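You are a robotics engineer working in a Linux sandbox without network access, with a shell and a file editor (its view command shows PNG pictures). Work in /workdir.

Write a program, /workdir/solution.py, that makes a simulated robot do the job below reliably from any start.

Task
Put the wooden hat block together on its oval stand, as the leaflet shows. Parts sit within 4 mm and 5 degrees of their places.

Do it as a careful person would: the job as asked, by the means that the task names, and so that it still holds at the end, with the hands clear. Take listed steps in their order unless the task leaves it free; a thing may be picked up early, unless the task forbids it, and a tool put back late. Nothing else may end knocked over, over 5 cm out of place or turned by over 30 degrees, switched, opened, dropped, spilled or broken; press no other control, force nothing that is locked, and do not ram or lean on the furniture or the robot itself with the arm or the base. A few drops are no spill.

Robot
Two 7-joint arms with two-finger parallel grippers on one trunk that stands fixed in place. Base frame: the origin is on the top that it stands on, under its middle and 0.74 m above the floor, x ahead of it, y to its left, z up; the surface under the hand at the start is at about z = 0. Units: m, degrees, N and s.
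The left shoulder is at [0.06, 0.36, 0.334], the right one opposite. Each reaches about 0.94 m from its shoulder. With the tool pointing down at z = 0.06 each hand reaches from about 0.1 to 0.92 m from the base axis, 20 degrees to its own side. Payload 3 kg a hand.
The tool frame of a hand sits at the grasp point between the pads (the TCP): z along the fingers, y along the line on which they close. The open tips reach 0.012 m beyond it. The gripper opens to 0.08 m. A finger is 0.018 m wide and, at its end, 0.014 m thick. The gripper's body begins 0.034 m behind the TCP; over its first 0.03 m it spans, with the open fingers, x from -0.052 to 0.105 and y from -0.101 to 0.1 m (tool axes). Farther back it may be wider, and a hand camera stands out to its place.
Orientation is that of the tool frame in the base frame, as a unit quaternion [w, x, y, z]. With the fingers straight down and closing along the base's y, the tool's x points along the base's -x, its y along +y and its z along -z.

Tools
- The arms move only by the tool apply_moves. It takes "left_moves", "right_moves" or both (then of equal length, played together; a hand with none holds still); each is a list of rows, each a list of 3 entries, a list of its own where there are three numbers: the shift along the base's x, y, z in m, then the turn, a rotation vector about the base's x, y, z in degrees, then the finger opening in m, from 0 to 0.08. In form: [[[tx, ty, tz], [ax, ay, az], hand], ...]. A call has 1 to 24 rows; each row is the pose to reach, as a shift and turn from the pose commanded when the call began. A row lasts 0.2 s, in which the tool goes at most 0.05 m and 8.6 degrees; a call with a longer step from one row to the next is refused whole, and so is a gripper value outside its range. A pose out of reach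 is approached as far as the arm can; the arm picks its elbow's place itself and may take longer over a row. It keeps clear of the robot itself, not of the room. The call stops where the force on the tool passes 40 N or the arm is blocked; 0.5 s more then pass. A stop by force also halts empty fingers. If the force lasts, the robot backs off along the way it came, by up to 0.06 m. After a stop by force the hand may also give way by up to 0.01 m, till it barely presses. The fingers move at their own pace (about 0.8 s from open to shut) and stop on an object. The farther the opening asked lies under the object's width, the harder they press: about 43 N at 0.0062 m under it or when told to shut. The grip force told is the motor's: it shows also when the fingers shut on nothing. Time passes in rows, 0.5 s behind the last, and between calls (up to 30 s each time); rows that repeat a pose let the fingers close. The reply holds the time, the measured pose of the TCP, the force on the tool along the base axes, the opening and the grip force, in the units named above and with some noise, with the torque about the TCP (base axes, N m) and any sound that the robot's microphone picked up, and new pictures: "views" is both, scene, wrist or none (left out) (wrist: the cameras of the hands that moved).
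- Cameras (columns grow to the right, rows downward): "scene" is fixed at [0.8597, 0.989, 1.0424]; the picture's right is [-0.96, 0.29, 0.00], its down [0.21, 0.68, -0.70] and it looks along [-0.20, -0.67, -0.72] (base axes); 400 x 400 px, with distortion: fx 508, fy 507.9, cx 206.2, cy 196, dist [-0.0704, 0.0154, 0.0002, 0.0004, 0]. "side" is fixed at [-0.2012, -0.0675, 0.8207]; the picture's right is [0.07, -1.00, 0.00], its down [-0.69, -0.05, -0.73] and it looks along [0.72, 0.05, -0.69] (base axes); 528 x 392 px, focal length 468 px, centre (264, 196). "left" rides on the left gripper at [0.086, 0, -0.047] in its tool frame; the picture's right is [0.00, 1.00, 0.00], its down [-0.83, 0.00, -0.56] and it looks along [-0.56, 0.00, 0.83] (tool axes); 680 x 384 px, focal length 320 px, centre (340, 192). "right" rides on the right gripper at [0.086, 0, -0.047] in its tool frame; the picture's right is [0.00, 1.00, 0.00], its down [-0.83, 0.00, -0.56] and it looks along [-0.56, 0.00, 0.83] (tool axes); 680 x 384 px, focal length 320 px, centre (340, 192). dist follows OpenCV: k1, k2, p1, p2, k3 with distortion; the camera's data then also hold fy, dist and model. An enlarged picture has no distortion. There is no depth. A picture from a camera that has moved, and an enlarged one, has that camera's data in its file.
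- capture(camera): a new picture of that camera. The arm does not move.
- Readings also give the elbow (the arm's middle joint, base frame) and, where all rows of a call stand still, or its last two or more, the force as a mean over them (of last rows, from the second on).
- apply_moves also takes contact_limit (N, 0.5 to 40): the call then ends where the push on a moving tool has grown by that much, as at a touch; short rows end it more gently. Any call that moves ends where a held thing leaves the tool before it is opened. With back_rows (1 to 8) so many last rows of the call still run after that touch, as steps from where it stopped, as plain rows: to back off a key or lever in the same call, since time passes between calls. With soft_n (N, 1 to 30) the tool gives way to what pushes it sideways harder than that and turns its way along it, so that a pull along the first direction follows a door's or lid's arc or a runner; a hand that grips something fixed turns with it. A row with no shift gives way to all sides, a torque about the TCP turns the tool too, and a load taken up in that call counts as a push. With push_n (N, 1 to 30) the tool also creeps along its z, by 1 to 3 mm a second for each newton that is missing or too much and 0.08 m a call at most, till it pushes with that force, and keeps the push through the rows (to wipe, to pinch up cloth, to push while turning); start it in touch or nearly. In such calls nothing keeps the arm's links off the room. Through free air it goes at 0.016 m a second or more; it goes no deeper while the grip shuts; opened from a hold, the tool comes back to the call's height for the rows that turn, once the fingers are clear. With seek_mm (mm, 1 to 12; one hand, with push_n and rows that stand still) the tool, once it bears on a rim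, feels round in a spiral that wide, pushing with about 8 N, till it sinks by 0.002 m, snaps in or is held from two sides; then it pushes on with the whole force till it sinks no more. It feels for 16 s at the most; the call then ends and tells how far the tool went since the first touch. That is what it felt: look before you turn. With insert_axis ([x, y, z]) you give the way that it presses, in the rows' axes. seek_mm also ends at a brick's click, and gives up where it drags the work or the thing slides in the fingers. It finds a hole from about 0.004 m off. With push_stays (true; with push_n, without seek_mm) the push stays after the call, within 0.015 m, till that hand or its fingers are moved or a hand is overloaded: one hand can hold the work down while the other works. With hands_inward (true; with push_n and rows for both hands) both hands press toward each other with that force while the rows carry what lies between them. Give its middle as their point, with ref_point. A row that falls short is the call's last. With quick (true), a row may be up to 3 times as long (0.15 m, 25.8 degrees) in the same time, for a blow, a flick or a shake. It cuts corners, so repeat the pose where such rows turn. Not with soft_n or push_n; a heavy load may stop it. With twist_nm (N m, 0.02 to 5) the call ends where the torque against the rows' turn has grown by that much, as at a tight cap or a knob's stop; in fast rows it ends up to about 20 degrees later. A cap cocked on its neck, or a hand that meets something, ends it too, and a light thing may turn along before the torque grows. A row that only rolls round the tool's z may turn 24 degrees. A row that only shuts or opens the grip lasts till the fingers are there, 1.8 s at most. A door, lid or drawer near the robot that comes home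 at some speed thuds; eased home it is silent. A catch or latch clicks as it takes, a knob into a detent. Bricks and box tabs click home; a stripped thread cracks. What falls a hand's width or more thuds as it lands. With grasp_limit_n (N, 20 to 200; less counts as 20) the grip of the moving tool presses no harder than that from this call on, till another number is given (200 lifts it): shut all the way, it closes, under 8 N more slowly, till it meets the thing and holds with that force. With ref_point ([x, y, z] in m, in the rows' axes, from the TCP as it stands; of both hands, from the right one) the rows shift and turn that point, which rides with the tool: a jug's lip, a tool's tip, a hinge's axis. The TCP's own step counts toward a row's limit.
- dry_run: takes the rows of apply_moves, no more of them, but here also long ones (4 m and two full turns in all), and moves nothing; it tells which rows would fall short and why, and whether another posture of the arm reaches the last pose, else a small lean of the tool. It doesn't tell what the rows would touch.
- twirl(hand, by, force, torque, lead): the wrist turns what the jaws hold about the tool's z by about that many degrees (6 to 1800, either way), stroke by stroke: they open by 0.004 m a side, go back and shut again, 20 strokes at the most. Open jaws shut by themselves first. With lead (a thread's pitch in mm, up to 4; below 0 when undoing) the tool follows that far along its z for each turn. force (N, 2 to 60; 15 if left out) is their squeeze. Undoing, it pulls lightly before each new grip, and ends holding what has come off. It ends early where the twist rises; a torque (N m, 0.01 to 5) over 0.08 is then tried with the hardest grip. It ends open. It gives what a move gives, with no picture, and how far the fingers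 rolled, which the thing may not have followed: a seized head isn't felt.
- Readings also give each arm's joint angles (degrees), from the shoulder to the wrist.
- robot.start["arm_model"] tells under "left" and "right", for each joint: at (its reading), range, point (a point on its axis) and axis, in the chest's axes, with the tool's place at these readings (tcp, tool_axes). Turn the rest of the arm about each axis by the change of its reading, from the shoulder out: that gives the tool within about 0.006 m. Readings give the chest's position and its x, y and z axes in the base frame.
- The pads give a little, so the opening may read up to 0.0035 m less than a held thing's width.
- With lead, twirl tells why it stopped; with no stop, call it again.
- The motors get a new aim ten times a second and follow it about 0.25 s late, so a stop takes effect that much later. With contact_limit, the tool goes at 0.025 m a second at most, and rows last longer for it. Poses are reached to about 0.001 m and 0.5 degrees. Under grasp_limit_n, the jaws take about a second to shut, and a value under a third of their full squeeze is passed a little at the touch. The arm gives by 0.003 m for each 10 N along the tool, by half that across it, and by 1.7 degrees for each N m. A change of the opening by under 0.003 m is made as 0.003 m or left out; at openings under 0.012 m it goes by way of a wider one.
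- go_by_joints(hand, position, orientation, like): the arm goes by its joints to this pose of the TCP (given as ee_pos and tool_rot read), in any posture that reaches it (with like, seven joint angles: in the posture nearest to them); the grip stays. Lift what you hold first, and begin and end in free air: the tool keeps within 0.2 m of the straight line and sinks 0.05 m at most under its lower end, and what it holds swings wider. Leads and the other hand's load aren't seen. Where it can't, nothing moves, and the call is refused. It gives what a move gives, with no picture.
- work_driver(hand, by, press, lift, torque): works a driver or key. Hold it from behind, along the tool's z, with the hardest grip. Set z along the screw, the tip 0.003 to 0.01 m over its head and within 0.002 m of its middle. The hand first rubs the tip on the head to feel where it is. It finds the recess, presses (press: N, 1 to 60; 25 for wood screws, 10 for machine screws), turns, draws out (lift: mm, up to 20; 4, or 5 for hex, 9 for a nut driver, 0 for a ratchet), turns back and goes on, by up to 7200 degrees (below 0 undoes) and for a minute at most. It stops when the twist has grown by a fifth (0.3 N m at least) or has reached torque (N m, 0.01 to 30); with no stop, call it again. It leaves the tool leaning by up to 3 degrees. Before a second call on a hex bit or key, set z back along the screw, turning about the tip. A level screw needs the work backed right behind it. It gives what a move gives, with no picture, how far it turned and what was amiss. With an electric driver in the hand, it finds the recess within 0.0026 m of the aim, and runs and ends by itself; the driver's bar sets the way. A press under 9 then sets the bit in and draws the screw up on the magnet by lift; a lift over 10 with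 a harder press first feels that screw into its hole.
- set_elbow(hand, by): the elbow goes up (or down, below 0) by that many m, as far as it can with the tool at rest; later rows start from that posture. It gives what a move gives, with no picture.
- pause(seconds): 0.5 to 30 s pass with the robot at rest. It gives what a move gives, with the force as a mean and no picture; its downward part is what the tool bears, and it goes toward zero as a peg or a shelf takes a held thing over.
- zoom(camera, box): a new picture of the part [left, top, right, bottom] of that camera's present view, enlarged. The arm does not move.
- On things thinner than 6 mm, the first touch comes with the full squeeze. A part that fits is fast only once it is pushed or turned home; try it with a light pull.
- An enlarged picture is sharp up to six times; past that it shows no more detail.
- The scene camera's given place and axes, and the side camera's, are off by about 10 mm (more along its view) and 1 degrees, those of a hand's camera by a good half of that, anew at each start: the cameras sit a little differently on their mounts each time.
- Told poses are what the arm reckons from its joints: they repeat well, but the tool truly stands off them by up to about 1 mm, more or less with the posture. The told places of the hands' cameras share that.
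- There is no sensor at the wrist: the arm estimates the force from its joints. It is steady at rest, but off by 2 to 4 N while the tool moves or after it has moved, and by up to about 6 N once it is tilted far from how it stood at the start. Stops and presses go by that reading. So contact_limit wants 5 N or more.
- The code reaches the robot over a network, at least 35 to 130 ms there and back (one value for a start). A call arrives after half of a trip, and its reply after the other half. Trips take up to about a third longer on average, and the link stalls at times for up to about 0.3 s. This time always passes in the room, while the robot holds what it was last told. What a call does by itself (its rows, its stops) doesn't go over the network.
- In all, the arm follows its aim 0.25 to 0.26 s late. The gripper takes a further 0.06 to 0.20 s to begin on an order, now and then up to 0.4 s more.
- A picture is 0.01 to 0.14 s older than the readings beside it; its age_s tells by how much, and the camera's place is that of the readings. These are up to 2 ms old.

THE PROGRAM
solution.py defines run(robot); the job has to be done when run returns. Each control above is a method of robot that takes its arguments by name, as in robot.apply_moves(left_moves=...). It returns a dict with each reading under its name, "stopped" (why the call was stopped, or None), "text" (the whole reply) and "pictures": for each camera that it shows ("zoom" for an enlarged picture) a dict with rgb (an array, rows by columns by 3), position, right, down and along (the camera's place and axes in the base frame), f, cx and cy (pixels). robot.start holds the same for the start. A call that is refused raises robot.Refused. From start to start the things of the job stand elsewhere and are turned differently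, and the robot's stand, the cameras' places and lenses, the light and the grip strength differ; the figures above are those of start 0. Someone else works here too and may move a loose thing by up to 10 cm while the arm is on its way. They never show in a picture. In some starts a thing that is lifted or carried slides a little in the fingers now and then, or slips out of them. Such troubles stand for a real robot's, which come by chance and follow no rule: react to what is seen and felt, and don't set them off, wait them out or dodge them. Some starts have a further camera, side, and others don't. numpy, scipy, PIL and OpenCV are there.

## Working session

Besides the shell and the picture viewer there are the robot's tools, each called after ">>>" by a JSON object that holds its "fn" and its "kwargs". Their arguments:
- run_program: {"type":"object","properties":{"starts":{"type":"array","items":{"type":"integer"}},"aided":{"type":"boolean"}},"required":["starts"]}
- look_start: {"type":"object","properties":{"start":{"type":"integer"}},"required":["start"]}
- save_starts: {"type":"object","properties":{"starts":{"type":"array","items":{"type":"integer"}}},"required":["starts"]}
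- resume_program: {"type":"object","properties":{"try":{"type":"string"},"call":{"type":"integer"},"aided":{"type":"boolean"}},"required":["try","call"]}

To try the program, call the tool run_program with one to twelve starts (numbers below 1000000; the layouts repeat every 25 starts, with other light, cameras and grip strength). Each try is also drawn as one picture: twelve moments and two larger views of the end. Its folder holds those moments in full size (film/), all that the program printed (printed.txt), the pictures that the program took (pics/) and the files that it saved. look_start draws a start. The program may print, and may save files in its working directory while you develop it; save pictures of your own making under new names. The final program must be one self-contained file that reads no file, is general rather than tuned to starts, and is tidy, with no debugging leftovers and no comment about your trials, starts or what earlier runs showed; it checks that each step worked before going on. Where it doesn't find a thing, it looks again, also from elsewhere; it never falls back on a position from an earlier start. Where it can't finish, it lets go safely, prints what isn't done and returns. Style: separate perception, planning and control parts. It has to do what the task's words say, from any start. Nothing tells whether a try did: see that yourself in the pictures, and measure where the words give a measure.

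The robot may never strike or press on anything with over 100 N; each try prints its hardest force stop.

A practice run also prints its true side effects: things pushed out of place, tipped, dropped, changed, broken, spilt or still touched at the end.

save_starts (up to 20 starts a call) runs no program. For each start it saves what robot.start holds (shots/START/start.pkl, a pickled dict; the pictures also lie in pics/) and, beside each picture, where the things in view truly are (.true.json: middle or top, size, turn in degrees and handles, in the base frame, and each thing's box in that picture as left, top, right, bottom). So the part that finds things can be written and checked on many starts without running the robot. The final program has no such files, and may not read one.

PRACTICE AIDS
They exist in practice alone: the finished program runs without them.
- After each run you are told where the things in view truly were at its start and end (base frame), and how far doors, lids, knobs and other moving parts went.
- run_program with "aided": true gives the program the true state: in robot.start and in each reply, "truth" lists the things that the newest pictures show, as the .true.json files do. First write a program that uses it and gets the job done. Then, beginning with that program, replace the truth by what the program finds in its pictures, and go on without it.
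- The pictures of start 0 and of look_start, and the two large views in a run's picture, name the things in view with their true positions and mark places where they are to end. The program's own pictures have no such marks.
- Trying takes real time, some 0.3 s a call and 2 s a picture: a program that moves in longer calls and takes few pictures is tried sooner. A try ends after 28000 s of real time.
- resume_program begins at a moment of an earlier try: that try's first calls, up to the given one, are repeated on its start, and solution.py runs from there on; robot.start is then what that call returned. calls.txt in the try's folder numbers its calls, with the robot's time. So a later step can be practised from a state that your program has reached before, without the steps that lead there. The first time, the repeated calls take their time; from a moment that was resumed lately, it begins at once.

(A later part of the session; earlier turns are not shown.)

```bash
cd /workdir; cat src/c_perception.py
```

```text
# ======================================================================================
# Perception: the models' edges are fitted to the pictures, along with the cameras' mounts
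# ======================================================================================

def spread(shift, tilt, rise=None, spin=None):
    """The covariance of a pose that is unsure by so many metres and degrees."""
    return np.diag(np.r_[shift, shift, shift if rise is None else rise,
                         np.radians([tilt, tilt, tilt if spin is None else spin])] ** 2)


@dataclass(eq=False)
class Estimate:
    """A pose that pictures can correct: of a thing, or the error of a camera. None while it is unknown."""
    shape: Shape = None
    pose: np.ndarray = None
    flat: bool = False


class View:
    """A picture of a hand camera, with the robot's own image marked."""

    def __init__(self, picture, mount, robot_clouds):
        self.f, self.centre = picture["f"], np.array([picture["cx"], picture["cy"]]) - 0.5
        axes = Rotation.from_matrix(np.c_[picture["right"], picture["down"], picture["along"]])
        self.told = pose(picture["position"], axes.as_matrix())
        self.mount, self.error = mount, Estimate(pose=np.eye(4))
        self.rgb = cv2.GaussianBlur(np.float32(picture["rgb"]) / 255, (0, 0), 0.7)
        self.levels = {0.5: cv2.cvtColor(self.rgb, cv2.COLOR_RGB2Lab) * np.float32([1, 1.3, 1.3])}
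        self.size = np.array(self.rgb.shape[1::-1])
        self.clear = np.zeros(self.rgb.shape[:2], np.float32)
        self.clear[3:-3, 3:-3] = 1
        for cloud in robot_clouds:
            local = apply(inverse(self.pose), cloud)
            local = local[local[:, 2] > 0.04]
            if len(local) > 2:
                outline = cv2.convexHull(np.int32(self.pixels(local)))
                cv2.fillConvexPoly(self.clear, outline, 0)
                cv2.polylines(self.clear, [outline], True, 0, int(min(0.008 * self.f / local[:, 2].mean(), 200)) + 1)

    @property
    def pose(self):
        return self.told @ self.mount.pose @ self.error.pose

    def blurred(self, pace):
        """The picture in Lab colours, smooth enough to be sampled every so many pixels."""
        if pace not in self.levels:
            self.levels[pace] = cv2.GaussianBlur(self.levels[0.5], (0, 0), 1.4 * np.sqrt(pace ** 2 - 0.25))
        return self.levels[pace]

    def pixels(self, local):
        return local[..., :2] / np.maximum(local[..., 2:], 1e-3) * self.f + self.centre

    def project(self, points):
        return self.pixels(apply(inverse(self.pose), points))

    @staticmethod
    def sample(image, pixels, how=cv2.INTER_LINEAR):
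        grid = np.float32(pixels).reshape(len(pixels), -1, 2)
        return cv2.remap(image, grid, None, how).reshape(pixels.shape[:-1] + image.shape[2:])

    def shows(self, pixels):
        return self.sample(self.clear, pixels, cv2.INTER_NEAREST) > 0


@dataclass
class Sighting:
    """Points on a thing's edges, and where the nearest edges of one picture lie."""
    view: View
    thing: Estimate
    points: np.ndarray
    across: np.ndarray
    found: np.ndarray
    weights: np.ndarray
    reach: float
    slack: np.ndarray

    def misses(self):
        return ((self.view.project(apply(self.thing.pose, self.points)) - self.found) * self.across).sum(1)

    def rates(self):
        """How the misses change as the thing, the camera's mount or this one view is nudged."""
        camera, world = self.view.pose, apply(self.thing.pose, self.points)
        local = apply(inverse(camera), world)
        rate = np.c_[self.across, -(self.across * local[:, :2]).sum(1) / local[:, 2]] * self.view.f / local[:, 2:]
        by_camera = -np.c_[rate, np.cross(local, rate)]
        rate = rate @ camera[:3, :3].T
        return {self.thing: np.c_[rate, np.cross(world - self.thing.pose[:3, 3], rate)],
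                self.view.mount: by_camera, self.view.error: by_camera}

    def hits(self):
        return self.weights * np.exp(-0.5 * (self.misses() / self.slack) ** 2)


def edge_points(view, thing, others):
    """Points along the outline and the creases that the view should show, with the edges' directions."""
    shape, eye = thing.shape, view.pose[:3, 3]
    facing = (shape.normals * unit(apply(inverse(thing.pose), eye) - shape.ends.mean(1))[:, None]).sum(2)
    local = apply(inverse(view.pose) @ thing.pose, shape.ends)
    drawn = (facing.prod(1) < 0) | (shape.sharp & (facing.min(1) > 0.12))
    drawn &= local[..., 2].min(1) > 0.025
    ends, runs = shape.ends[drawn], np.diff(view.pixels(local[drawn]), axis=1)[:, 0]
    lengths = np.linalg.norm(runs, axis=1)
    stations = np.arange(2, lengths.sum(), 4 + view.f / 500)
    if not len(stations):
        return np.empty((0, 3)), np.empty((0, 2))
    edge = np.searchsorted(np.cumsum(lengths), stations)
    back = ((np.cumsum(lengths)[edge] - stations) / lengths[edge])[:, None]
    points = ends[edge, 0] * back + ends[edge, 1] * (1 - back)
    world = apply(thing.pose, points)
    seen = np.flatnonzero(view.shows(view.project(world)))
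    for blocker in {thing, *others}:
        into = inverse(blocker.pose)
        seen = seen[~blocker.shape.hides(apply(into, eye), apply(into, world[seen]), -0.0006)]
    return points[seen], unit(runs[edge[seen]])


def sight(view, thing, others, reach):
    """Looks for the thing's edges within about so many millimetres of where they should be."""
    points, along = edge_points(view, thing, others)
    if len(points) < 3:
        return None
    local = apply(inverse(view.pose) @ thing.pose, points)
    pixels, across, per_mm = view.pixels(local), along[:, ::-1] * [1, -1], 0.001 * view.f / local[:, 2]
    reach = np.clip(reach * np.median(per_mm), 2.5, 45)
    pace = 2 ** (max(round(2 * np.log2(reach / 7)), -2) / 2)
    offsets = np.arange(-reach - 3 * pace, reach + 3.1 * pace, pace)
    line = pixels[:, None] + offsets[:, None] * across[:, None]
    image = view.blurred(pace)
    profile = sum(view.sample(image, line + k * along[:, None], cv2.INTER_CUBIC) for k in (-2, -1, 0, 1, 2)) / 5
    change = profile[:, 2:] - profile[:, :-2]
    slope = np.linalg.norm(change, axis=2) * view.shows(line[:, 1:-1])
    before, at, after, offsets = slope[:, :-2], slope[:, 1:-1], slope[:, 2:], offsets[2:-2]
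    merit = np.minimum(at, 24 * pace) * (at >= before) * (at > after) * (before * after > 0)
    merit = merit * np.exp(-0.5 * (offsets / (0.7 * reach)) ** 2)
    if thing.shape is BOARD:
        # The felt is darker inward; the table's edge, which may run right beside it, is darker outward.
        merit *= change[:, 1:-1, 0] < 0
    best = np.arange(len(points)), merit.argmax(1)
    vertex = 0.5 * (before[best] - after[best]) / np.minimum(before[best] - 2 * at[best] + after[best], -1e-6)
    found = pixels + (offsets[best[1]] + pace * np.clip(vertex, -0.5, 0.5))[:, None] * across
    weights = np.clip((at[best] - 1.2) / 4, 0, 1) * (merit[best] > 0)
    return Sighting(view, thing, points, across, found, weights, reach, np.hypot(1, 0.55 * per_mm))


def sight_all(views, things, others, reach):
    return [s for view in views for thing in things if (s := sight(view, thing, others, reach))]


def adjust(estimates, information, views, things, others, reaches):
    """Moves the estimates till the things' edges lie on those of the pictures; returns what is then known."""
    priors = [estimate.pose for estimate in estimates]
    slots = {estimate: 6 * i + np.arange(6) for i, estimate in enumerate(estimates)}
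    for reach in reaches:
        sightings = sight_all(views, things, others, reach)
        for _ in range(2):
            known = information.copy()
            pull = information @ np.concatenate([twist_between(p, e.pose) for p, e in zip(priors, estimates)])
            for s in sightings:
                misses, rates = s.misses(), {e: rate for e, rate in s.rates().items() if e in slots}
                where, J = np.concatenate([slots[e] for e in rates]), np.hstack(list(rates.values()))
                blur = np.maximum(s.reach / 2.5, 0.9 * s.slack)
                weights = s.weights / (1 + (misses / blur) ** 2) ** 2 / np.maximum(blur, 1.2 * s.slack) ** 2
                known[np.ix_(where, where)] += J.T @ (J * weights[:, None])
                pull[where] += J.T @ (weights * misses)
            for estimate, twist in zip(estimates, np.linalg.solve(known, -pull).reshape(-1, 6)):
                estimate.pose = nudged(estimate.pose, twist)
    return known


def support(views, thing, others):
    """How many points of the thing's edges the views should show, and the share that they do.

    Where it touches other parts, their edges would show as well, so its remaining edges have to bear it out.
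    """
    sightings = sight_all(views, [thing], others, 2)
    if not sightings:
        return 0, 0.0
    hits = np.concatenate([s.hits() for s in sightings])
    points = apply(thing.pose, np.vstack([s.points for s in sightings]))
    own = np.ones(len(hits), bool)
    for part in others:
        if part is not thing and part.shape in LEAFLET_ORDER:
            own &= part.shape.distance(apply(inverse(part.pose), points)) > 0.004
    return len(hits), min(hits.mean(), (hits[own].sum() + 3) / (own.sum() + 3) + 0.1)
```

```bash
cd /workdir; cat src/c_search.py src/d_grasps.py
```

```text
# ======================================================================================
# Perception: searching the table for the things, and keeping track of them
# ======================================================================================

def tints(view):
    """How yellow and how red each pixel is, whatever its brightness."""
    red, green, blue = np.log(view.rgb + 0.02).transpose(2, 0, 1)
    return np.dstack([(red + green) / 2 - blue, red - green])


def table_tint(views):
    """The commonest tint among the brighter pixels."""
    bright = np.vstack([tints(v)[(v.clear > 0) & (v.rgb[..., 1] > np.median(v.rgb[..., 1])) & (v.rgb[..., 0] < 0.97)]
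                        for v in views])
    counts, edges = np.histogram(bright[:, 0], 60, (-0.15, 0.45))
    peak = edges[np.convolve(counts, np.ones(3), "same").argmax()] + 0.005
    return np.median(bright[np.abs(bright[:, 0] - peak) < 0.02], 0)


def colour_masks(view, table):
    yellow, red = (tints(view) - table).transpose(2, 0, 1)
    wood = ((yellow > 0.09) | (red > 0.12)) & (yellow < 0.72)
    dark = wood & (red > 0.7 * yellow)
    felt = (yellow < -0.07) & (yellow > -0.25)
    board = cv2.morphologyEx(np.uint8(wood | felt), cv2.MORPH_CLOSE, np.ones((5, 5))) > 0
    return {"pale": wood & ~dark, "dark": dark, "wood": wood, "board": board, "table": ~wood & (yellow > -0.06),
            "unsure": wood | (view.rgb[..., 0] > 0.97)}


class Volume:
    """The space over the table, in cells, and the colours that the pictures show along the lines through them."""

    CELL = 0.006
    LOW = np.array([-0.1, -0.9, 0.002])
    COUNTS = (185, 300, 34)

    def __init__(self, views):
        self.views = views
        tables = {mount: table_tint([v for v in views if v.mount is mount]) for mount in {v.mount for v in views}}
        self.masks = [colour_masks(view, tables[view.mount]) for view in views]

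    def seen_through(self, view, image):
        """For each cell, the value of the image's pixel that looks through it."""
        camera = inverse(view.pose)
        lens = np.c_[np.eye(3)[:, :2] * view.f, [*view.centre, 1]]
        layers, flags = [], cv2.INTER_NEAREST | cv2.WARP_INVERSE_MAP
        for level in range(self.COUNTS[2]):
            origin = apply(camera, self.LOW + level * self.CELL * Z)
            warp = lens @ np.c_[self.CELL * camera[:3, [1, 0]], origin]
            layers.append(cv2.warpPerspective(image, warp, self.COUNTS[1::-1], flags=flags))
        return np.array(layers)

    def evidence(self, colour, known=()):
        """From -1 to 1: how well the pictures agree that a cell has the colour and isn't a known thing."""
        votes, seen = np.zeros((2, self.COUNTS[2], *self.COUNTS[:2]), np.int16)
        for view, masks in zip(self.views, self.masks):
            vote = np.int16(np.where(masks[colour], 1, np.where(masks["unsure"], 0, -4)) * view.clear)
            for thing in known:
                for solid in thing.shape.solids:
                    outline = cv2.convexHull(np.int32(view.project(apply(thing.pose, solid.corners)).round()))
                    cv2.fillConvexPoly(vote, outline, 0)
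            vote = self.seen_through(view, vote)
            votes += vote
            seen += vote != 0
        return np.clip(votes / np.float32(seen + 1), -1, 1).transpose(1, 2, 0).copy()

    @cached_property
    def table_top(self):
        """Which columns of cells stand on the table."""
        bare = cv2.morphologyEx(np.uint8(self.evidence("table")[..., 0] > 0.3), cv2.MORPH_OPEN, np.ones((5, 5)))
        patches = [c for c in cv2.findContours(bare, cv2.RETR_EXTERNAL, cv2.CHAIN_APPROX_SIMPLE)[0]
                   if cv2.contourArea(c) * self.CELL ** 2 > 0.01]
        if not patches:
            return np.ones(bare.shape, bool)
        return cv2.fillConvexPoly(0 * bare, cv2.convexHull(np.vstack(patches)), 1) > 0

    def table(self):
        """The space over and under the table."""
        outline = np.argwhere(self.table_top) * self.CELL + self.LOW[:2]
        return Solid(np.vstack([np.c_[outline, np.full(len(outline), z)] for z in (-1, 1)]))

    def index(self, points):
        return np.round(points / self.CELL).astype(int) @ [self.COUNTS[1] * self.COUNTS[2], self.COUNTS[2], 1]


class Pattern:
    """Points that have a thing's colour and points round it that haven't, and the ways it can rest.

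    Colour alone can't tell a pose from its twins, which are turned about the vertical by so many degrees.
    """

    def __init__(self, shape, colour, downs=(-Z,), twins=(0,), yaws=range(0, 360, 10), points=None):
        self.shape, self.colour, self.twins, self.yaws = shape, colour, twins, yaws
        self.inside, self.outside = (p[::len(p) // 120 + 1] for p in points or self._filling(shape))
        self.anchor = self.inside[np.linalg.norm(self.inside - self.inside.mean(0), axis=1).argmin()]
        rests = [turn(np.cross(down, -Z) if abs(down[2]) < 1 else X, angle_between(down, -Z)) for down in downs]
        self.rests = [shifted(rest, -apply(rest, shape.corners)[:, 2].min() * Z) for rest in rests]

    @staticmethod
    def _filling(shape):
        points = np.random.default_rng(0).uniform(shape.low - 0.02, shape.high + 0.02, (6000, 3))
        depth = shape.distance(points)
        return points[depth < -0.003], points[(depth > 0.006) & (depth < 0.016) & (points[:, 2] > 0)]

    def _matches(self, volume, evidence, rest):
        """Scores and poses of the best few places for the thing in one way of resting."""
        level = int(round((apply(rest, self.anchor)[2] - volume.LOW[2]) / volume.CELL))
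        spots = np.argwhere((evidence[..., level] > 0.25) & volume.table_top)
        spots = spots[::len(spots) // 2500 + 1]
        spots = np.c_[spots, np.full(len(spots), level)] * volume.CELL
        poses = [turn(Z, yaw) @ rest for yaw in self.yaws]

        def mean(T, points):
            offsets = volume.index((points - self.anchor) @ T[:3, :3].T)
            return evidence.take(volume.index(spots)[:, None] + offsets, mode="clip").mean(1)

        scores = np.array([mean(T, self.inside) - 0.6 * mean(T, self.outside) for T in poses])
        for _ in range(4 if len(spots) else 0):
            yaw, spot = np.unravel_index(scores.argmax(), scores.shape)
            shift = (spots[spot] + volume.LOW - apply(poses[yaw], self.anchor)) * [1, 1, 0]
            yield scores[yaw, spot], shifted(poses[yaw], shift)
            scores[:, np.linalg.norm(spots - spots[spot], axis=1) < 0.04] = -2

    def proposals(self, volume, evidence, floors, thorough):
        """Poses worth fitting: the best few, or the best of each way of resting at each likely place."""
        matches = [(score, i, T) for i, rest in enumerate(self.rests) for floor in floors
                   for score, T in self._matches(volume, evidence, shifted(rest, floor * Z)) if score > 0.2]
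        places, chosen = [], {}
        for _, rest, T in sorted(matches, key=lambda match: -match[0]):
            middle = apply(T, self.inside.mean(0))
            near = [i for i, place in enumerate(places) if np.linalg.norm((middle - place)[:2]) < 0.04]
            places += [] if near else [middle]
            chosen.setdefault((near[0] if near else len(places) - 1, rest), (T, middle))
        kept = [match for (place, _), match in chosen.items() if place < 5] if thorough else list(chosen.values())[:5]
        twins = range(0, 360, 45) if thorough and len(self.twins) > 2 else self.twins
        return [spun(T, middle, yaw) for T, middle in kept for yaw in twins]


def frame_points(a, b):
    """Points along an oblong at about the height of the board."""
    corners = closed(oblong(a, b, 0.009))
    return np.linspace(corners[:-1], corners[1:], 16).reshape(-1, 3)


PATTERNS = {pattern.shape: pattern for pattern in (
    Pattern(BOARD, "board", yaws=range(0, 180, 2), points=(frame_points(0.392, 0.137), frame_points(0.428, 0.173))),
    Pattern(LEAFLET, "wood", yaws=range(0, 360, 3),
            points=(np.vstack(printed_ovals(0.3) + printed_ovals(0.7)), np.vstack(printed_ovals(1.25)))),
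    Pattern(STAND, "pale", yaws=range(0, 180, 10)),
    Pattern(BRIM, "dark", (-Z, Z)),
    Pattern(LONG, "pale", (-Z, Y, -Y), twins=(0, 180)),
    Pattern(SHORT, "pale", (-Z, Y, -Y, X, -X), twins=(0, 90, 180, 270)),
    Pattern(KEY, "pale", (-Z, X, Y), twins=(0, 90, 180, 270)))}


@dataclass
class Effort:
    """One round of the search: the heights that things may rest on, and how widely their edges are sought."""
    floors: list
    thorough: bool
    reaches: tuple


class Scene:
    """Where the things are believed to be, how the cameras sit on the hands, and how sure all that is."""

    ANYHOW = spread(0.01, 8)
    FLAT = spread(0.01, 0.03, rise=0.0003, spin=8)
    RELEASED = spread(0.003, 3)
    SLIDING = spread(0.0003, 0, rise=0, spin=0.15)
    ROCKING = spread(0.0004, 0.3)
    VIEW_ERROR = spread(0.0004, 0.06)
    FLOORS = np.array([0.0, BOARD_TOP, BOARD_TOP + STAND_TOP])
    # Dark things, whose edges often don't show.
    FAINT = (BOARD, STAND, BRIM)
    CONVINCING = 0.68
    COARSE = (24, 24, 17, 12, 8, 5, 3)
    FINE = (8, 5, 3, 2)
    EFFORTS = (Effort([0.005], False, COARSE), Effort([0.005], True, COARSE),
               Effort([0.005], True, (48, 48, 34) + COARSE), Effort([0.026, 0.045], True, (34,) + COARSE))

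    def __init__(self):
        self.mounts = {hand: Estimate(pose=np.eye(4)) for hand in HANDS}
        self.board, self.leaflet, self.stand = Estimate(BOARD), Estimate(LEAFLET), Estimate(STAND)
        self.parts = [Estimate(shape) for shape in LEAFLET_ORDER]
        self.things = [self.board, self.leaflet, self.stand] + self.parts
        self.slots = {e: 6 * i + np.arange(6) for i, e in enumerate(list(self.mounts.values()) + self.things)}
        self.doubt = block_diag(*[spread(0.006, 0.7)] * len(self.slots))
        self.last_seen, self.table = {}, None

    def found(self):
        return [thing for thing in self.things if thing.pose is not None]

    def missing(self):
        return [thing for thing in self.things if thing.pose is None]

    def assume(self, thing, T, doubt, flat=False):
        """Forgets what was known of a thing's pose, and takes it to be T."""
        thing.pose, thing.flat = T, flat
        self.doubt[self.slots[thing]] = self.doubt[:, self.slots[thing]] = 0
        self.loosen(thing, doubt)

    def adopt(self, thing, guess):
        self.assume(thing, guess.pose, self.FLAT if guess.flat else self.ANYHOW, guess.flat)

    def loosen(self, thing, doubt):
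        self.doubt[np.ix_(self.slots[thing], self.slots[thing])] += doubt

    def lose(self, thing):
        thing.pose, self.last_seen[thing] = None, thing.pose

    def was_on_side(self, side):
        """Whether a missing thing was last seen, or might have got to, on that side of the robot."""
        return any(thing not in self.last_seen or self.last_seen[thing][:3, 3] @ side > -0.1
                   for thing in self.missing())

    @staticmethod
    def in_hand(T, grasp, freedom=1):
        """The doubt about a held part's pose: it can slide and swing between the pads, and do little else."""
        axes = (T @ grasp)[:3, :3]
        rates = block_diag(axes, axes)
        rates[:3, 3:] = np.cross(axes.T, -T[:3, :3] @ grasp[:3, 3]).T
        loose = freedom * np.r_[0.0025, 0.0005, 0.0025, np.radians([0.8, 3, 0.8])]
        return rates @ np.diag(loose ** 2) @ rates.T

    def correct(self, views, reaches, learn=True):
        """Fits the mounts and all found things to the views."""
        things = self.found()
        estimates = list(self.mounts.values()) + things
        where = np.concatenate([self.slots[e] for e in estimates])
        information = np.linalg.inv(block_diag(self.doubt[np.ix_(where, where)], *[self.VIEW_ERROR] * len(views)))
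        known = adjust(estimates + [view.error for view in views], information, views, things, things, reaches)
        if learn:
            self.doubt[np.ix_(where, where)] = np.linalg.inv(known)[:len(where), :len(where)]

    # Keeping track

    def track(self, views, hold=None):
        """Follows the things in new views. One that isn't where it was is fitted anew, or else goes missing."""
        for thing in self.found():
            self.loosen(thing, self.SLIDING if thing.flat else self.ROCKING)
        self.correct(views, (5, 3, 1.5), learn=False)
        for thing in self.found():
            count, share = support(views, thing, self.found())
            if hold and hold.part is thing:
                if share < (0.5 if thing.shape in self.FAINT and len(views) == 1 else 0.85):
                    self._refit_held(views, hold, share)
            elif count > (100 if thing.shape in self.FAINT else 40) and (share < 0.7 or not thing.flat):
                self._refit(views, thing, share)
        self.correct(views, (2, 1.2))

    def _refit(self, views, thing, share):
        last, thing.pose = thing.pose, None
        guesses = [guess for reaches in (self.COARSE, self.FINE)
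                   for guess in self._guesses(views, thing.shape, last, reaches)]
        best = max(guesses, key=lambda guess: self._merit(views, guess))
        merit = self._merit(views, best)
        settles = best.flat and not thing.flat and gap_between(last, best.pose)[0] < 0.004
        thing.pose = last
        if merit > max(0.62, share + (-0.05 if settles else 0.12)):
            self.adopt(thing, best)
        elif share < (0.25 if thing.shape in self.FAINT else 0.36):
            self.lose(thing)

    def _refit_held(self, views, hold, share):
        part, last, tool = hold.part, hold.part.pose, hold.part.pose @ hold.grasp
        starts = [last] + [shifted(spun(tool @ inverse(hold.planned.pose), tool[:3, 3], swing, tool[:3, 1]), -sunk * Z)
                           for swing in (0, -12, 12, -25, 25) for sunk in (0.002, 0.012)]
        part.pose = None
        guesses = [self._fitted(views, Estimate(part.shape, T), self.in_hand(T, hold.grasp, freedom), reaches)
                   for T in starts for freedom, reaches in ((5, self.COARSE), (2, self.FINE))]
        best = max(guesses, key=lambda guess: self._merit(views, guess))
        better = self._merit(views, best) > max(0.55, share + 0.04)
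        part.pose = last
        if better:
            self.assume(part, best.pose, self.in_hand(best.pose, hold.grasp))

    # Searching

    def search(self, views, hints=()):
        """Finds the missing things: the board first, since it shows how the cameras sit. Hints are tried first."""
        hints = [Estimate(thing.shape, T) for thing, T in self.last_seen.items() if thing.pose is None] + list(hints)
        guesses = [guess for hint in hints for guess in self._guesses(views, hint.shape, hint.pose, self.FINE)]
        self._accept_best(views, guesses, self.CONVINCING)
        if self.board.pose is None:
            guesses = self._candidates(Volume(views), [BOARD], self.EFFORTS[0])
            if not guesses:
                return
            self.adopt(self.board, max(guesses, key=lambda guess: self._merit(views, guess)))
            self.correct(views, self.COARSE, learn=False)
        volume = Volume(views) if self.missing() else None
        self.table = self.table or volume.table()
        for effort in self.EFFORTS:
            for shapes in ((STAND, BRIM), (LEAFLET,), (LONG,), (KEY, SHORT)):
                shapes = [shape for shape in shapes if any(thing.shape is shape for thing in self.missing())]
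                needed = self.CONVINCING - 0.08 * (LEAFLET in shapes)
                self._accept_best(views, self._candidates(volume, shapes, effort), needed)
        self.correct(views, (5, 2))

    def _candidates(self, volume, shapes, effort):
        known = [thing for thing in self.found() if thing is not self.board]
        guesses = []
        for shape in shapes:
            pattern, floors = PATTERNS[shape], [0.0] if shape in (BOARD, LEAFLET) else effort.floors
            for T in pattern.proposals(volume, volume.evidence(pattern.colour, known), floors, effort.thorough):
                guesses += self._guesses(volume.views, shape, T, effort.reaches)
        return guesses

    def _fitted(self, views, guess, doubt, reaches):
        adjust([guess], np.linalg.inv(doubt), views, [guess], self.found(), reaches)
        return guess

    def _guesses(self, views, shape, T, reaches):
        """The shape, drawn from T to the pictures' edges; if about upright, also flat on each floor near it."""
        def flat_on(floor, start):
            return Estimate(shape, pose([*start[:2, 3], floor]) @ turn(Z, heading(start[:3, 0])), flat=True)

        if shape in (BOARD, LEAFLET):
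            return [self._fitted(views, flat_on(0.0, T), self.FLAT, reaches)]
        free = self._fitted(views, Estimate(shape, T), self.ANYHOW, reaches)
        tilt, offsets = angle_between(free.pose[:3, 2], Z), np.abs(free.pose[2, 3] - self.FLOORS)
        flats = [self._fitted(views, flat_on(floor, free.pose), self.FLAT, self.FINE)
                 for floor in self.FLOORS[offsets < 0.007] if tilt < 8]
        return flats if tilt < 2 and offsets.min() < 0.0028 else [free] + flats

    def _merit(self, views, guess):
        """The share of a guess's edges that the pictures show; nothing where it runs into another thing."""
        points = apply(guess.pose, np.vstack([guess.shape.skin, guess.shape.core]))
        depths = [thing.shape.distance(apply(inverse(thing.pose), points)).min() for thing in self.found()]
        if min(depths + [points[:, 2].min()]) < -0.005:
            return 0.0
        count, share = support(views, guess, self.found())
        return (share + 0.04 * guess.flat) * count / (count + 10)

    def _accept_best(self, views, guesses, needed):
        """Accepts guesses one by one, the best first, each judged among the things accepted before."""
        while True:
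            wanted = {thing.shape: thing for thing in self.missing()}
            merits = {guess: self._merit(views, guess) for guess in guesses if guess.shape in wanted}
            if max(merits.values(), default=0) < needed:
                return
            best = max(merits, key=merits.get)
            guesses = [guess for guess, merit in merits.items() if merit > 0.4 and guess is not best]
            self.adopt(wanted[best.shape], best)
            self.correct(views, (12, 8, 5), learn=False)


# ======================================================================================
# Planning: how the parts can be held, and where they are to go
# ======================================================================================

@dataclass(eq=False)
class Grasp:
    """The tool's pose in a part's frame, the part's width there, and how much less good than the best it is."""
    pose: np.ndarray
    width: float
    cost: float

    @property
    def entering(self):
        return min(self.width + 0.014, FULL_OPENING)

    @property
    def leaving(self):
        return min(self.width + 0.009, FULL_OPENING)

    @cached_property
    def points(self):
        return Gripper.points(self.entering)


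def grasps_on(shape, point, closing, width, leans, give, cost=0.0):
    """Grasps from above that lean about the closing axis, each as deep as it can go; up to give over the point."""
    upright = pose(point, np.c_[np.cross(closing, -Z), closing, -Z])
    fingers, body = np.vstack(Gripper.fingers(FULL_OPENING)), np.vstack(Gripper.BODY)
    for lean, flip in itertools.product(leans, (0, 180)):
        for rise in np.arange(0, give + 1e-4, 0.001):
            T = shifted(upright @ turn(Y, lean) @ turn(Z, flip), rise * Z)
            if shape.distance(apply(T, body)).min() > 0.0045 and apply(T, fingers)[:, 2].min() > point[2] - 0.0121:
                yield Grasp(T, width, cost + abs(lean) / 30)
                break


def brim_grasps():
    a, b = np.mean([BRIM_INSIDE, BRIM_OUTSIDE], 0)
    for angle in np.radians(np.arange(-60, 61, 10)):
        across = unit([np.cos(angle) / a, np.sin(angle) / b, 0])
        point = arc(a, b, 0.0145, [angle])[0] - SEATS[BRIM.name]
        yield from grasps_on(BRIM, point, across, 0.042, (0, -15, 15), 0.003, cost=angle ** 2)


def long_grasps():
    yield from grasps_on(LONG, (0, 0, 0.074), Y, 0.05, (0, -9, 9, -18, 18), 0.008)


def short_grasps():
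    yield from grasps_on(SHORT, (0, 0, 0.074), X, 0.054, (0, -9, 9), 0.007)
    yield from grasps_on(SHORT, (0, 0, 0.074), Y, 0.05, (0, -15, 15), 0.012, cost=0.5)
    for side in (-1, 1):
        yield from grasps_on(SHORT, (0, -0.011 * side, 0.07), X, 0.054, (30 * side, 45 * side, 55 * side), 0.012)
        yield from grasps_on(SHORT, (0.006 * side, 0, 0.07), Y, 0.05, (30 * side, 45 * side, 55 * side), 0.015)
        yield from grasps_on(SHORT, (0, -0.005 * side, 0.068), X, 0.054, (70 * side, 83 * side), 0.005)
        yield from grasps_on(SHORT, (0.008 * side, 0, 0.07), Y, 0.05, (70 * side, 83 * side), 0.005)


def key_grasps():
    for yaw in range(0, 180, 30):
        yield from grasps_on(KEY, (0, 0, 0.1185), turn(Z, yaw)[:3, 0], 2 * KNOB_RADIUS, (0, -15, 15), 0.003)
    for side in (-1, 1):
        yield from grasps_on(KEY, (0, -0.012 * side, 0.075), X, 0.072, (35 * side, 45 * side, 55 * side), 0.02)
        yield from grasps_on(KEY, (0.018 * side, 0, 0.075), Y, 0.05, (35 * side, 45 * side, 55 * side), 0.02)
        yield from grasps_on(KEY, (0, -0.007 * side, 0.072), X, 0.072, (70 * side, 83 * side), 0.005)
        yield from grasps_on(KEY, (0.018 * side, 0, 0.072), Y, 0.05, (70 * side, 83 * side), 0.005)


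GRASPS = {BRIM: list(brim_grasps()), LONG: list(long_grasps()), SHORT: list(short_grasps()), KEY: list(key_grasps())}


@dataclass
class Hold:
    """A part in a hand, with the tool's pose in the part's frame as last seen."""
    hand: str
    part: Estimate
    grasp: np.ndarray
    planned: Grasp


@dataclass(eq=False)
class Goal:
    """A place for a part: a seat in the stand's frame, or else a spot on the board in the base frame."""
    shape: Shape
    pose: np.ndarray
    on_stand: bool = True


class Assembly:
    """The hat block's progress, and the way into each seat."""

    # The steps of a part into its seat, in its own frame. Crown pieces go down with room and are then pushed outward.
    WAYS = {BRIM: [(0.003, 0, 0.039), (0.003, 0, 0.0255), (0.0003, 0, 0.0245), (0, 0, 0.002), (0, 0, 0)],
            LONG: [(0, -0.009, 0.04), (0, -0.009, 0.0025), (0, 0.001, 0.002), (0, 0.001, 0)],
            SHORT: [(-0.008, 0, 0.111), (-0.008, 0, 0.0025), (0.001, 0, 0.002), (0.001, 0, 0)],
            KEY: [(0, 0, 0.111), (0, 0, 0.002), (0, 0, 0)]}
    WAY_DOWN = [(0, 0, 0.015), (0, 0, 0)]
    GUIDES = {BRIM: (), LONG: (BRIM,), SHORT: (LONG,), KEY: (LONG, SHORT)}

    def __init__(self, scene):
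        self.scene = scene
        self.seats = {shape: [Goal(shape, turn(Z, yaw) @ pose(SEATS[shape.name] + STAND_TOP * Z)) for yaw in (0, 180)]
                      for shape in self.WAYS}

    def misfit(self, part, seat):
        middle = pose(part.shape.middle)
        return gap_between(part.pose @ middle, self.scene.stand.pose @ seat.pose @ middle)

    def seat_of(self, part):
        if part.pose is not None and self.scene.stand.pose is not None:
            for seat in self.seats[part.shape]:
                distance, angle = self.misfit(part, seat)
                if distance < 0.0035 and angle < 4:
                    return seat
        return None

    def loose(self):
        return [part for part in self.scene.parts if not self.seat_of(part)]

    def due(self):
        """The parts that the leaflet's present step still lacks."""
        loose = self.loose()
        return [part for part in loose if part.shape is loose[0].shape]

    def free_seats(self, shape):
        taken = [self.seat_of(part) for part in self.scene.parts]
        return [seat for seat in self.seats[shape] if seat not in taken]

    def vacancies(self):
        """The seats in which a missing part could be."""
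        if self.scene.stand.pose is None:
            return []
        return [Estimate(shape, self.scene.stand.pose @ seat.pose)
                for shape in self.seats for seat in self.free_seats(shape)
                if any(part.shape is shape and part.pose is None for part in self.scene.parts)]

    def frame(self, shape):
        """The stand's pose, as it is shown by the seated parts that this shape has to fit between."""
        stand = self.scene.stand.pose
        twists = [twist_between(stand, part.pose @ inverse(seat.pose)) for part in self.scene.parts
                  if part.shape in self.GUIDES[shape] and (seat := self.seat_of(part))]
        return nudged(stand, np.mean(twists or [np.zeros(6)], 0) * [1, 1, 0, 0, 0, 1])

    def way(self, goal):
        """The part's poses from just over the goal down into it."""
        if goal.on_stand:
            return np.array([self.frame(goal.shape) @ goal.pose @ pose(step) for step in self.WAYS[goal.shape]])
        return np.array([shifted(goal.pose, step) for step in self.WAY_DOWN])
```

```bash
cd /workdir; cat src/d_planning.py
```

```text
# ======================================================================================
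# Planning: clearances, routes and viewpoints
# ======================================================================================

TOOL_DOWN = turn(Y, 180)


class Room:
    """The table and all the solids that a moving arm has to keep clear of."""

    FAR = 0.04

    def __init__(self, things, solids=()):
        self.solids = [(solid, thing.pose) for thing in things for solid in thing.shape.solids]
        self.solids += [(solid, np.eye(4)) for solid in solids]

    def clearance(self, clouds, radii=0.0):
        """For each cloud of points or balls, the least distance to anything, FAR at most."""
        points = clouds.reshape(-1, 3)
        radii = np.broadcast_to(radii, clouds.shape[:2]).ravel()
        gaps = np.minimum(points[:, 2] - radii, self.FAR)
        reach = self.FAR + radii.max()
        for solid, T in self.solids:
            corners = apply(T, solid.corners)
            low, high = corners.min(0) - reach, corners.max(0) + reach
            near = np.flatnonzero(points[:, 2] < high[2])
            near = near[((points[near] > low) & (points[near] < high)).all(1)]
            gaps[near] = np.minimum(gaps[near], solid.distance(apply(inverse(T), points[near])) - radii[near])
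        return gaps.reshape(len(clouds), -1).min(1)

    def clearance_at(self, poses, points):
        """The clearance of one rigid cloud at each of the poses."""
        poses = np.reshape(poses, (-1, 4, 4))
        return self.clearance(points @ poses[:, :3, :3].transpose(0, 2, 1) + poses[:, None, :3, 3])

    def hides(self, eye, points):
        hidden = np.zeros(len(points), bool)
        for solid, T in self.solids:
            hidden |= solid.hides(apply(inverse(T), eye), apply(inverse(T), points), -0.001)
        return hidden


def viewpoint(eye, target, facing):
    """The tool pose whose camera looks from eye at target, with the picture's lower edge toward a heading."""
    along = unit(np.subtract(target, eye))
    right = unit(np.cross(turn(Z, facing)[:3, 0] + 0.5 * Z, along))
    return pose(eye, np.c_[right, np.cross(along, right), along]) @ inverse(CAMERA_ON_TOOL)


def mirrored(hand, point):
    return np.multiply(point, [1, 1 if hand == "left" else -1, 1])


def survey_poses(hand, again=False):
    """Views from high up that cover this hand's side of the table; again, from other places."""
    views = [((0.42, 0.46, 0.54), (0.62, 0.42, 0), 0), ((0.38, 0.12, 0.54), (0.58, 0.18, 0), 25),
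             ((0.62, 0.16, 0.54), (0.26, 0.16, 0), -165), ((0.56, 0.62, 0.52), (0.48, 0.36, 0), -95)]
    if again:
        views = [((0.36, 0.50, 0.58), (0.44, 0.36, 0), -60), ((0.72, 0.34, 0.52), (0.40, 0.34, 0), -150),
                 ((0.55, 0.02, 0.56), (0.55, 0.34, 0), 70), ((0.42, 0.25, 0.58), (0.70, 0.25, 0), 0)]
    side = mirrored(hand, Y)[1]
    return [viewpoint(mirrored(hand, eye), mirrored(hand, target), side * facing) for eye, target, facing in views]


def in_steps(poses, length=0.02, degrees=10.0):
    """The straight lines through the poses, cut into steps; without the first pose."""
    path = []
    for start, goal in zip(poses, poses[1:]):
        distance, angle = gap_between(start, goal)
        count = max(int(np.ceil(max(distance / length, angle / degrees))), 1)
        path += [between(start, goal, (i + 1) / count) for i in range(count)]
    return path


class Router:
    """Finds postures and routes for the arms as they stand, among the things as they are believed to lie."""

    ROUTE_GAP = 0.025
    DETOURS = [(x, y, z) for z in (0, 0.12) for x in (0, -0.12, 0.12) for y in (0, -0.15, 0.15) if x or y]
    COARSE_GRIPPER = thinned(Gripper.points(FULL_OPENING), 0.02)

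    def __init__(self, body, scene):
        self.body, self.scene = body, scene
        self.homes = {hand: chain.postures(pose(mirrored(hand, (0.4, 0.52, 0.42))) @ TOOL_DOWN)[0][0]
                      for hand, chain in body.chains.items()}

    def room(self, hand, without=(), other_at_home=False):
        idle = other(hand)
        chain = self.body.chains[idle]
        clouds = chain.clouds(self.homes[idle], FULL_OPENING) if other_at_home else self.body.clouds(idle)
        links, gripper = clouds[:len(Chain.RADII)], np.vstack(clouds[len(Chain.RADII):])
        return Room([thing for thing in self.scene.found() if thing not in without],
                    [MAST] + [Solid(cloud) for cloud in links + [gripper]])

    def clearance(self, hand, q, room):
        """The clearance of the whole arm in each posture."""
        chain = self.body.chains[hand]
        return np.minimum(room.clearance(*chain.balls(q)), room.clearance_at(chain.forward(q)[2], self.COARSE_GRIPPER))

    def route(self, hand, goal):
        """Postures that lead to the goal through free air, or None."""
        chain, start, room = self.body.chains[hand], self.body.joints(hand), self.room(hand)
        ends = chain.forward([start, goal])[2]
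        routes = [[goal]]
        for rise in (0.08, 0.2):
            (above_start, above_goal), _ = chain.follow([start, goal], shifted(ends, rise * Z))
            routes += [[above_goal, goal], [above_start, goal], [above_start, above_goal, goal]]
        routes += [[self.homes[hand], goal], [above_start, self.homes[hand], above_goal, goal]]
        detours, reached = chain.follow(start, [shifted(ends[0], shift) for shift in self.DETOURS], rounds=20)
        routes += [[detour, *rest, goal] for rest in ([], [above_goal]) for detour in detours[reached]]
        needed = min(self.ROUTE_GAP, self.clearance(hand, np.array([start, goal]), room).min() - 0.002)
        lowest = min(*ends[:, 2, 3], 0.3) - 0.02
        for route in routes:
            legs = zip([start] + route, route)
            path = np.vstack([np.linspace(a, b, int(np.abs(b - a).max() / 4) + 2) for a, b in legs])
            if chain.forward(path)[2][:, 2, 3].min() > lowest and self.clearance(hand, path, room).min() > needed:
                return route
        return None

    def watching(self, hand, points):
        """Postures, the best first, in which this hand's camera sees the points crosswise to the other one's."""
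        chain, target = self.body.chains[hand], points.mean(0)
        eyes = np.array([target + distance * (turn(Z, bearing) @ turn(Y, -rise))[:3, 0]
                         for distance in (0.36, 0.46) for rise in (35, 48) for bearing in range(0, 360, 15)])
        q, reached = chain.postures([viewpoint(eye, target, heading(target - eye)) for eye in eyes])
        clouds, room = self.body.clouds(other(hand)), self.room(hand)
        sinking = Room([], [Solid(np.vstack([cloud + 0.07 * Z, cloud - 0.12 * Z])) for cloud in clouds])
        usable = reached & (chain.strain(q) < 0.7)
        usable &= np.minimum(self.clearance(hand, q, room), self.clearance(hand, q, sinking)) > 0.035
        screens = Room([self.scene.leaflet] if self.scene.leaflet.pose is not None else [], map(Solid, clouds))
        other_view = unit(self.body.tool(other(hand))[:3, 0] * [1, 1, 0])
        costs = [abs(unit((eye - target) * [1, 1, 0]) @ other_view) + 3 * screens.hides(eye, points).mean()
                 + 2 * np.linalg.norm(eye - target) + eye[2] for eye in eyes[usable]]
        return q[usable][np.argsort(costs + 0.5 * chain.strain(q[usable]))]


class Load:
    """A part in the fingers, and the clear paths for the tool that carries it."""

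    GAP = 0.018

    def __init__(self, hold, room):
        shape, to_part = hold.part.shape, inverse(hold.grasp)
        self.room, self.corners = room, apply(to_part, shape.corners)
        self.points = np.vstack([apply(to_part, shape.skin), thinned(Gripper.points(hold.planned.width), 0.015)])

    def bottom(self, tool):
        return apply(tool, self.corners)[:, 2].min()

    def at_height(self, tool, height):
        return shifted(tool, (height - self.bottom(tool)) * Z)

    def clearance(self, path):
        return self.room.clearance_at([path[0], *in_steps(path, 0.025, 12)], self.points).min()

    def level_paths(self, start, end):
        """Paths that rise at the start, each no higher than it must, turning either way round; with their costs."""
        first = max(self.bottom(start) + 0.02 * (self.bottom(start) < 0.06), self.bottom(end) + 0.012)
        for long_way in (False, True):
            for height in np.r_[first + np.arange(0, 0.12, 0.015), 0.24, 0.3]:
                up = self.at_height(start, height)
                twist = twist_between(up, self.at_height(end, height))
                if long_way:
                    twist[3:] *= 1 - 2 * np.pi / max(np.linalg.norm(twist[3:]), 1e-3)
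                if np.linalg.norm(twist[3:]) > 4.8:
                    break
                path = [nudged(up, share * twist) for share in (0, 1 / 3, 2 / 3, 1)]
                if self.clearance(path) > self.GAP:
                    yield 0.3 * long_way + 2 * (height - first), path
                    break

    def low_paths(self, start, end, level, stages, risks):
        """Paths that go just over the board to a stage, turn there like the level path if they can, and only then rise.

        Those that leave the least to be done high up come first.
        """
        low = self.at_height(start, max(self.bottom(start), BOARD_TOP + self.GAP + 0.002))
        gap, angle = min(self.GAP, self.clearance([low]) - 0.002), gap_between(level[0], level[-1])[1]
        if gap < 0.006 or level[0][2, 3] < low[2, 3] + 0.015:
            return
        options = [(risk, stage, level) for risk, stage in zip(risks, stages)]
        options += [(risk + angle / 400, stage, level[:1]) for risk, stage in zip(risks, stages)]
        for risk, stage, turning in sorted(options, key=lambda option: option[0]):
            there = [pose([*stage[:2], low[2, 3]], T[:3, :3]) for T in turning]
            if risk > risks[0] + angle / 400 - 0.01:
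                return
            if self.clearance(there[:1]) > gap and self.clearance([low, *there]) > gap:
                yield from ([low, *there, *rest] for _, rest in self.level_paths(there[-1], end))


@dataclass
class Transfer:
    hand: str
    part: Estimate
    grasp: Grasp
    goal: Goal
    posture: np.ndarray = None


class Planner:
    """Chooses which part goes where, in which hand and by which grasp."""

    BACK_OFF = np.array([pose(-distance * Z) for distance in (0, 0.008, 0.02, 0.04, 0.06)])
    HOVER_HEIGHT = 0.21
    LEAST_REACH = 0.32
    OWN_BASE = 0.133
    LEAST_GAP = 0.0012
    ARM_GAP = 0.008
    MOST_STRAIN = 0.88

    def __init__(self, router, assembly):
        self.router, self.assembly, self.scene, self.chains = router, assembly, router.scene, router.body.chains
        self.grudges = Counter()

    def approach(self, tool):
        """The tool high over a grasp, with its wrist well off the shoulders, and then in line with it."""
        ready = tool @ self.BACK_OFF[-1]
        hover = shifted(ready, max(self.HOVER_HEIGHT - ready[2, 3], 0.02) * Z)
        for chain in self.chains.values():
            away = (apply(hover, -0.2 * Z) - chain.shoulder) * [1, 1, 0]
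            hover = shifted(hover, max(self.LEAST_REACH - np.linalg.norm(away), 0) * unit(away))
        return hover, ready

    def crowding(self, room, tool, grasp, way=()):
        """From zero for a gripper with room on its way to or from a grasp, to infinite where it would hit."""
        gaps = room.clearance_at(tool @ self.BACK_OFF, grasp.points)
        path = in_steps([*way, tool, *self.approach(tool)[::-1]], 0.03)
        if gaps.min() < self.LEAST_GAP or room.clearance_at(path, grasp.points).min() < self.LEAST_GAP:
            return np.inf
        return 4 * np.mean(np.clip(1 - gaps / 0.012, 0, 1) ** 2)

    def is_free(self, goal, part, without=()):
        loose = [thing for thing in self.assembly.loose() if thing.pose is not None and thing not in (part, *without)]
        poses = shifted(self.assembly.way(goal), 0.004 * Z)
        return Room(loose).clearance_at(poses, part.shape.skin).min() > 0.003

    def board_points(self, margin):
        grid = itertools.product(*(np.linspace(-h, h, int(2 * h / 0.035) + 1) for h in BOARD.high[:2] - margin))
        return apply(self.scene.board.pose, [(x, y, BOARD_TOP) for x, y in grid])

    def spots(self, part):
        """Places on the board with the most room round them, where the part could stand for a while."""
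        if self.scene.board.pose is None:
            return []
        room = np.vstack([apply(thing.pose, thing.shape.skin) for thing in self.scene.found()
                          if thing not in (part, self.scene.board)])
        margin = np.linalg.norm(part.shape.corners[:, :2], axis=1).max() + 0.008
        points = self.board_points(margin)
        space = np.minimum(cKDTree(room[:, :2]).query(points[:, :2])[0], 0.145 + margin)
        merits, chosen = space - 0.1 * np.linalg.norm(points - part.pose[:3, 3], axis=1), []
        while len(chosen) < 6 and merits.max() > -1:
            chosen.append(points[merits.argmax()])
            merits[np.linalg.norm(points - chosen[-1], axis=1) < 0.07] = -1
        poses = [pose(point) @ turn(Z, yaw) for point in chosen for yaw in range(0, 360, 30)]
        return [Goal(part.shape, T, on_stand=False) for T in poses if self._stands_clear(part, T, room)]

    @staticmethod
    def _stands_clear(part, T, room):
        near = room[np.linalg.norm((room - T[:3, 3])[:, :2], axis=1) < 0.2] * [1, 1, 0] + (T[2, 3] + 0.005) * Z
        return not len(near) or part.shape.distance(apply(inverse(T), near)).min() > 0.025

    def carry(self, hand, q, start, hold, goal, room, most_strain=MOST_STRAIN):
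        """The best path that takes a part from the tool's start to above the goal, and its cost."""
        way = self.assembly.way(goal) @ hold.grasp
        least, best = np.inf, None
        for cost, path in Load(hold, room).level_paths(start, way[0]):
            strain = self.strain_along(self.chains[hand], q, [start] + path + list(way), room)
            if strain < most_strain and cost + strain ** 2 < least:
                least, best = cost + strain ** 2, path
                if strain < 0.4:
                    break
        return least, best

    @staticmethod
    def strain_along(chain, q, poses, room):
        """The worst strain of an arm that follows the poses; infinite where it can't, or would hit something."""
        postures = []
        for T in in_steps(poses, 0.06, 20):
            (q,), (reached,) = chain.follow(q, T, rounds=4)
            if not reached:
                return np.inf
            postures.append(q)
        is_clear = room.clearance(*chain.balls(postures)).min() > Planner.ARM_GAP
        return chain.strain(np.array(postures)).max() if is_clear else np.inf

    def reach_costs(self, hand, tools, room):
        """How hard each of the tool's poses is for the arm; infinite where it can't get there clear of the room."""
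        chain = self.chains[hand]
        q, reached = chain.postures(tools)
        strain, is_clear = chain.strain(q), room.clearance(*chain.balls(q)) > self.ARM_GAP
        is_clear &= np.linalg.norm(np.reshape(tools, (-1, 4, 4))[:, :2, 3] - chain.shoulder[:2], axis=1) > self.OWN_BASE
        return np.where(reached & is_clear & (strain < self.MOST_STRAIN), 2 * strain ** 2, np.inf)

    def picks(self, shape, T, room):
        """The hands and grasps that can take a part of that shape at T, each with its cost."""
        grasps = [grasp for grasp in GRASPS[shape] if (T @ grasp.pose)[2, 2] < -0.5]
        costs = {grasp: grasp.cost + self.crowding(room, T @ grasp.pose, grasp) for grasp in grasps}
        grasps = [grasp for grasp in grasps if costs[grasp] < np.inf]
        for hand in HANDS if grasps else []:
            reach_costs = self.reach_costs(hand, [T @ grasp.pose for grasp in grasps], room)
            yield from ((costs[grasp] + cost, hand, grasp) for grasp, cost in zip(grasps, reach_costs) if cost < np.inf)

    def _options(self, part, goals, without):
        """Transfers of the part whose two ends can be reached, each with the least that it will cost."""
        room = Room([thing for thing in self.scene.found() if thing not in (part, *without)])
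        goals = [goal for goal in goals if self.is_free(goal, part, without)]
        for pick_cost, hand, grasp in self.picks(part.shape, part.pose, room) if goals else []:
            ends = [self.assembly.way(goal)[-1] @ grasp.pose for goal in goals]
            for goal, end, place_cost in zip(goals, ends, self.reach_costs(hand, ends, room)):
                distance, angle = gap_between(part.pose @ grasp.pose, end)
                cost = pick_cost + place_cost + distance + angle / 400 + self.grudges[hand, grasp] + self.grudges[part]
                if cost < np.inf:
                    yield cost, Transfer(hand, part, grasp, goal)

    def _checked_cost(self, transfer, room, limit):
        """What a transfer costs beyond its two ends' reach; infinite if it can't be done for less than the limit."""
        hand, part, grasp = transfer.hand, transfer.part, transfer.grasp
        way, pick = self.assembly.way(transfer.goal) @ grasp.pose, part.pose @ grasp.pose
        cost = self.crowding(room, way[-1], grasp, way[:-1])
        if cost >= limit:
            return np.inf
        chain, (hover, ready) = self.chains[hand], self.approach(pick)
        transfer.posture = chain.postures(hover)[0][0]
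        strain = self.strain_along(chain, transfer.posture, [hover, ready, pick], room)
        if strain > self.MOST_STRAIN or cost + strain ** 2 >= limit:
            return np.inf
        q, hold = chain.follow(transfer.posture, pick)[0][0], Hold(hand, part, grasp.pose, grasp)
        return cost + strain ** 2 + self.carry(hand, q, pick, hold, transfer.goal, room)[0]

    def best_transfer(self, parts, goals_of, without=()):
        options = sorted((option for part in parts for option in self._options(part, goals_of(part), without)),
                         key=lambda option: option[0])
        rooms = {(hand, part): self.router.room(hand, (part, *without), other_at_home=True)
                 for hand in HANDS for part in parts}
        least, best = np.inf, None
        for cost, transfer in options[:200]:
            if cost + 0.3 >= least:
                break
            cost += self._checked_cost(transfer, rooms[transfer.hand, transfer.part], least - cost)
            if cost < least:
                least, best = cost, transfer
        return best

    def seats(self, part):
        return self.assembly.free_seats(part.shape)

    def next_transfer(self):
        """A due part into its seat, or else to where it can be held better; but first whatever blocks that."""
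        due = [part for part in self.assembly.due() if part.pose is not None]
        others = [part for part in self.assembly.loose() if part.pose is not None and part not in due]
        for goals in (self.seats, self.spots):
            if transfer := self.best_transfer(due, goals):
                return transfer
            if others and self.best_transfer(due, goals, others):
                blockers = others
                for part in others:
                    fewer = [blocker for blocker in blockers if blocker is not part]
                    blockers = fewer if fewer and self.best_transfer(due, goals, fewer) else blockers
                if transfer := self.best_transfer(blockers, self.spots):
                    return transfer
        return None

    def stages(self, start, end):
        """Places to lift a part high at, the start first, and their risks: far from the goal, or near an edge."""
        points = np.vstack([start[:3, 3], *([] if self.scene.board.pose is None else self.board_points(0.02))])
        to_start, to_end = (np.linalg.norm((points - T[:3, 3])[:, :2], axis=1) for T in (start, end))
        return points, to_end + 0.2 * to_start + 1.5 * np.maximum(self.scene.table.distance(points) + 0.2, 0)

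    def delivery(self, hold, goals):
        """The first of the goals that the part can be taken to as it is held, and a path there that keeps it low."""
        hand, body = hold.hand, self.router.body
        chain, q, start = self.chains[hand], body.joints(hand), body.tool(hand)
        room, held = self.router.room(hand, (hold.part,)), Grasp(hold.grasp, hold.planned.width - 0.005, 0.0)
        for goal in goals:
            way = self.assembly.way(goal) @ hold.grasp
            if self.is_free(goal, hold.part) and self.has_room(room, way, held):
                if level := self.carry(hand, q, start, hold, goal, room, np.inf)[1]:
                    lows = Load(hold, room).low_paths(start, way[0], level, *self.stages(start, way[0]))
                    easy = (path for path in lows
                            if self.strain_along(chain, q, [start, *path, *way], room) < self.MOST_STRAIN)
                    return goal, next(easy, level)
        return None, None

    @staticmethod
    def has_room(room, way, grasp):
        return room.clearance_at(in_steps(way), grasp.points).min() > -0.002
```

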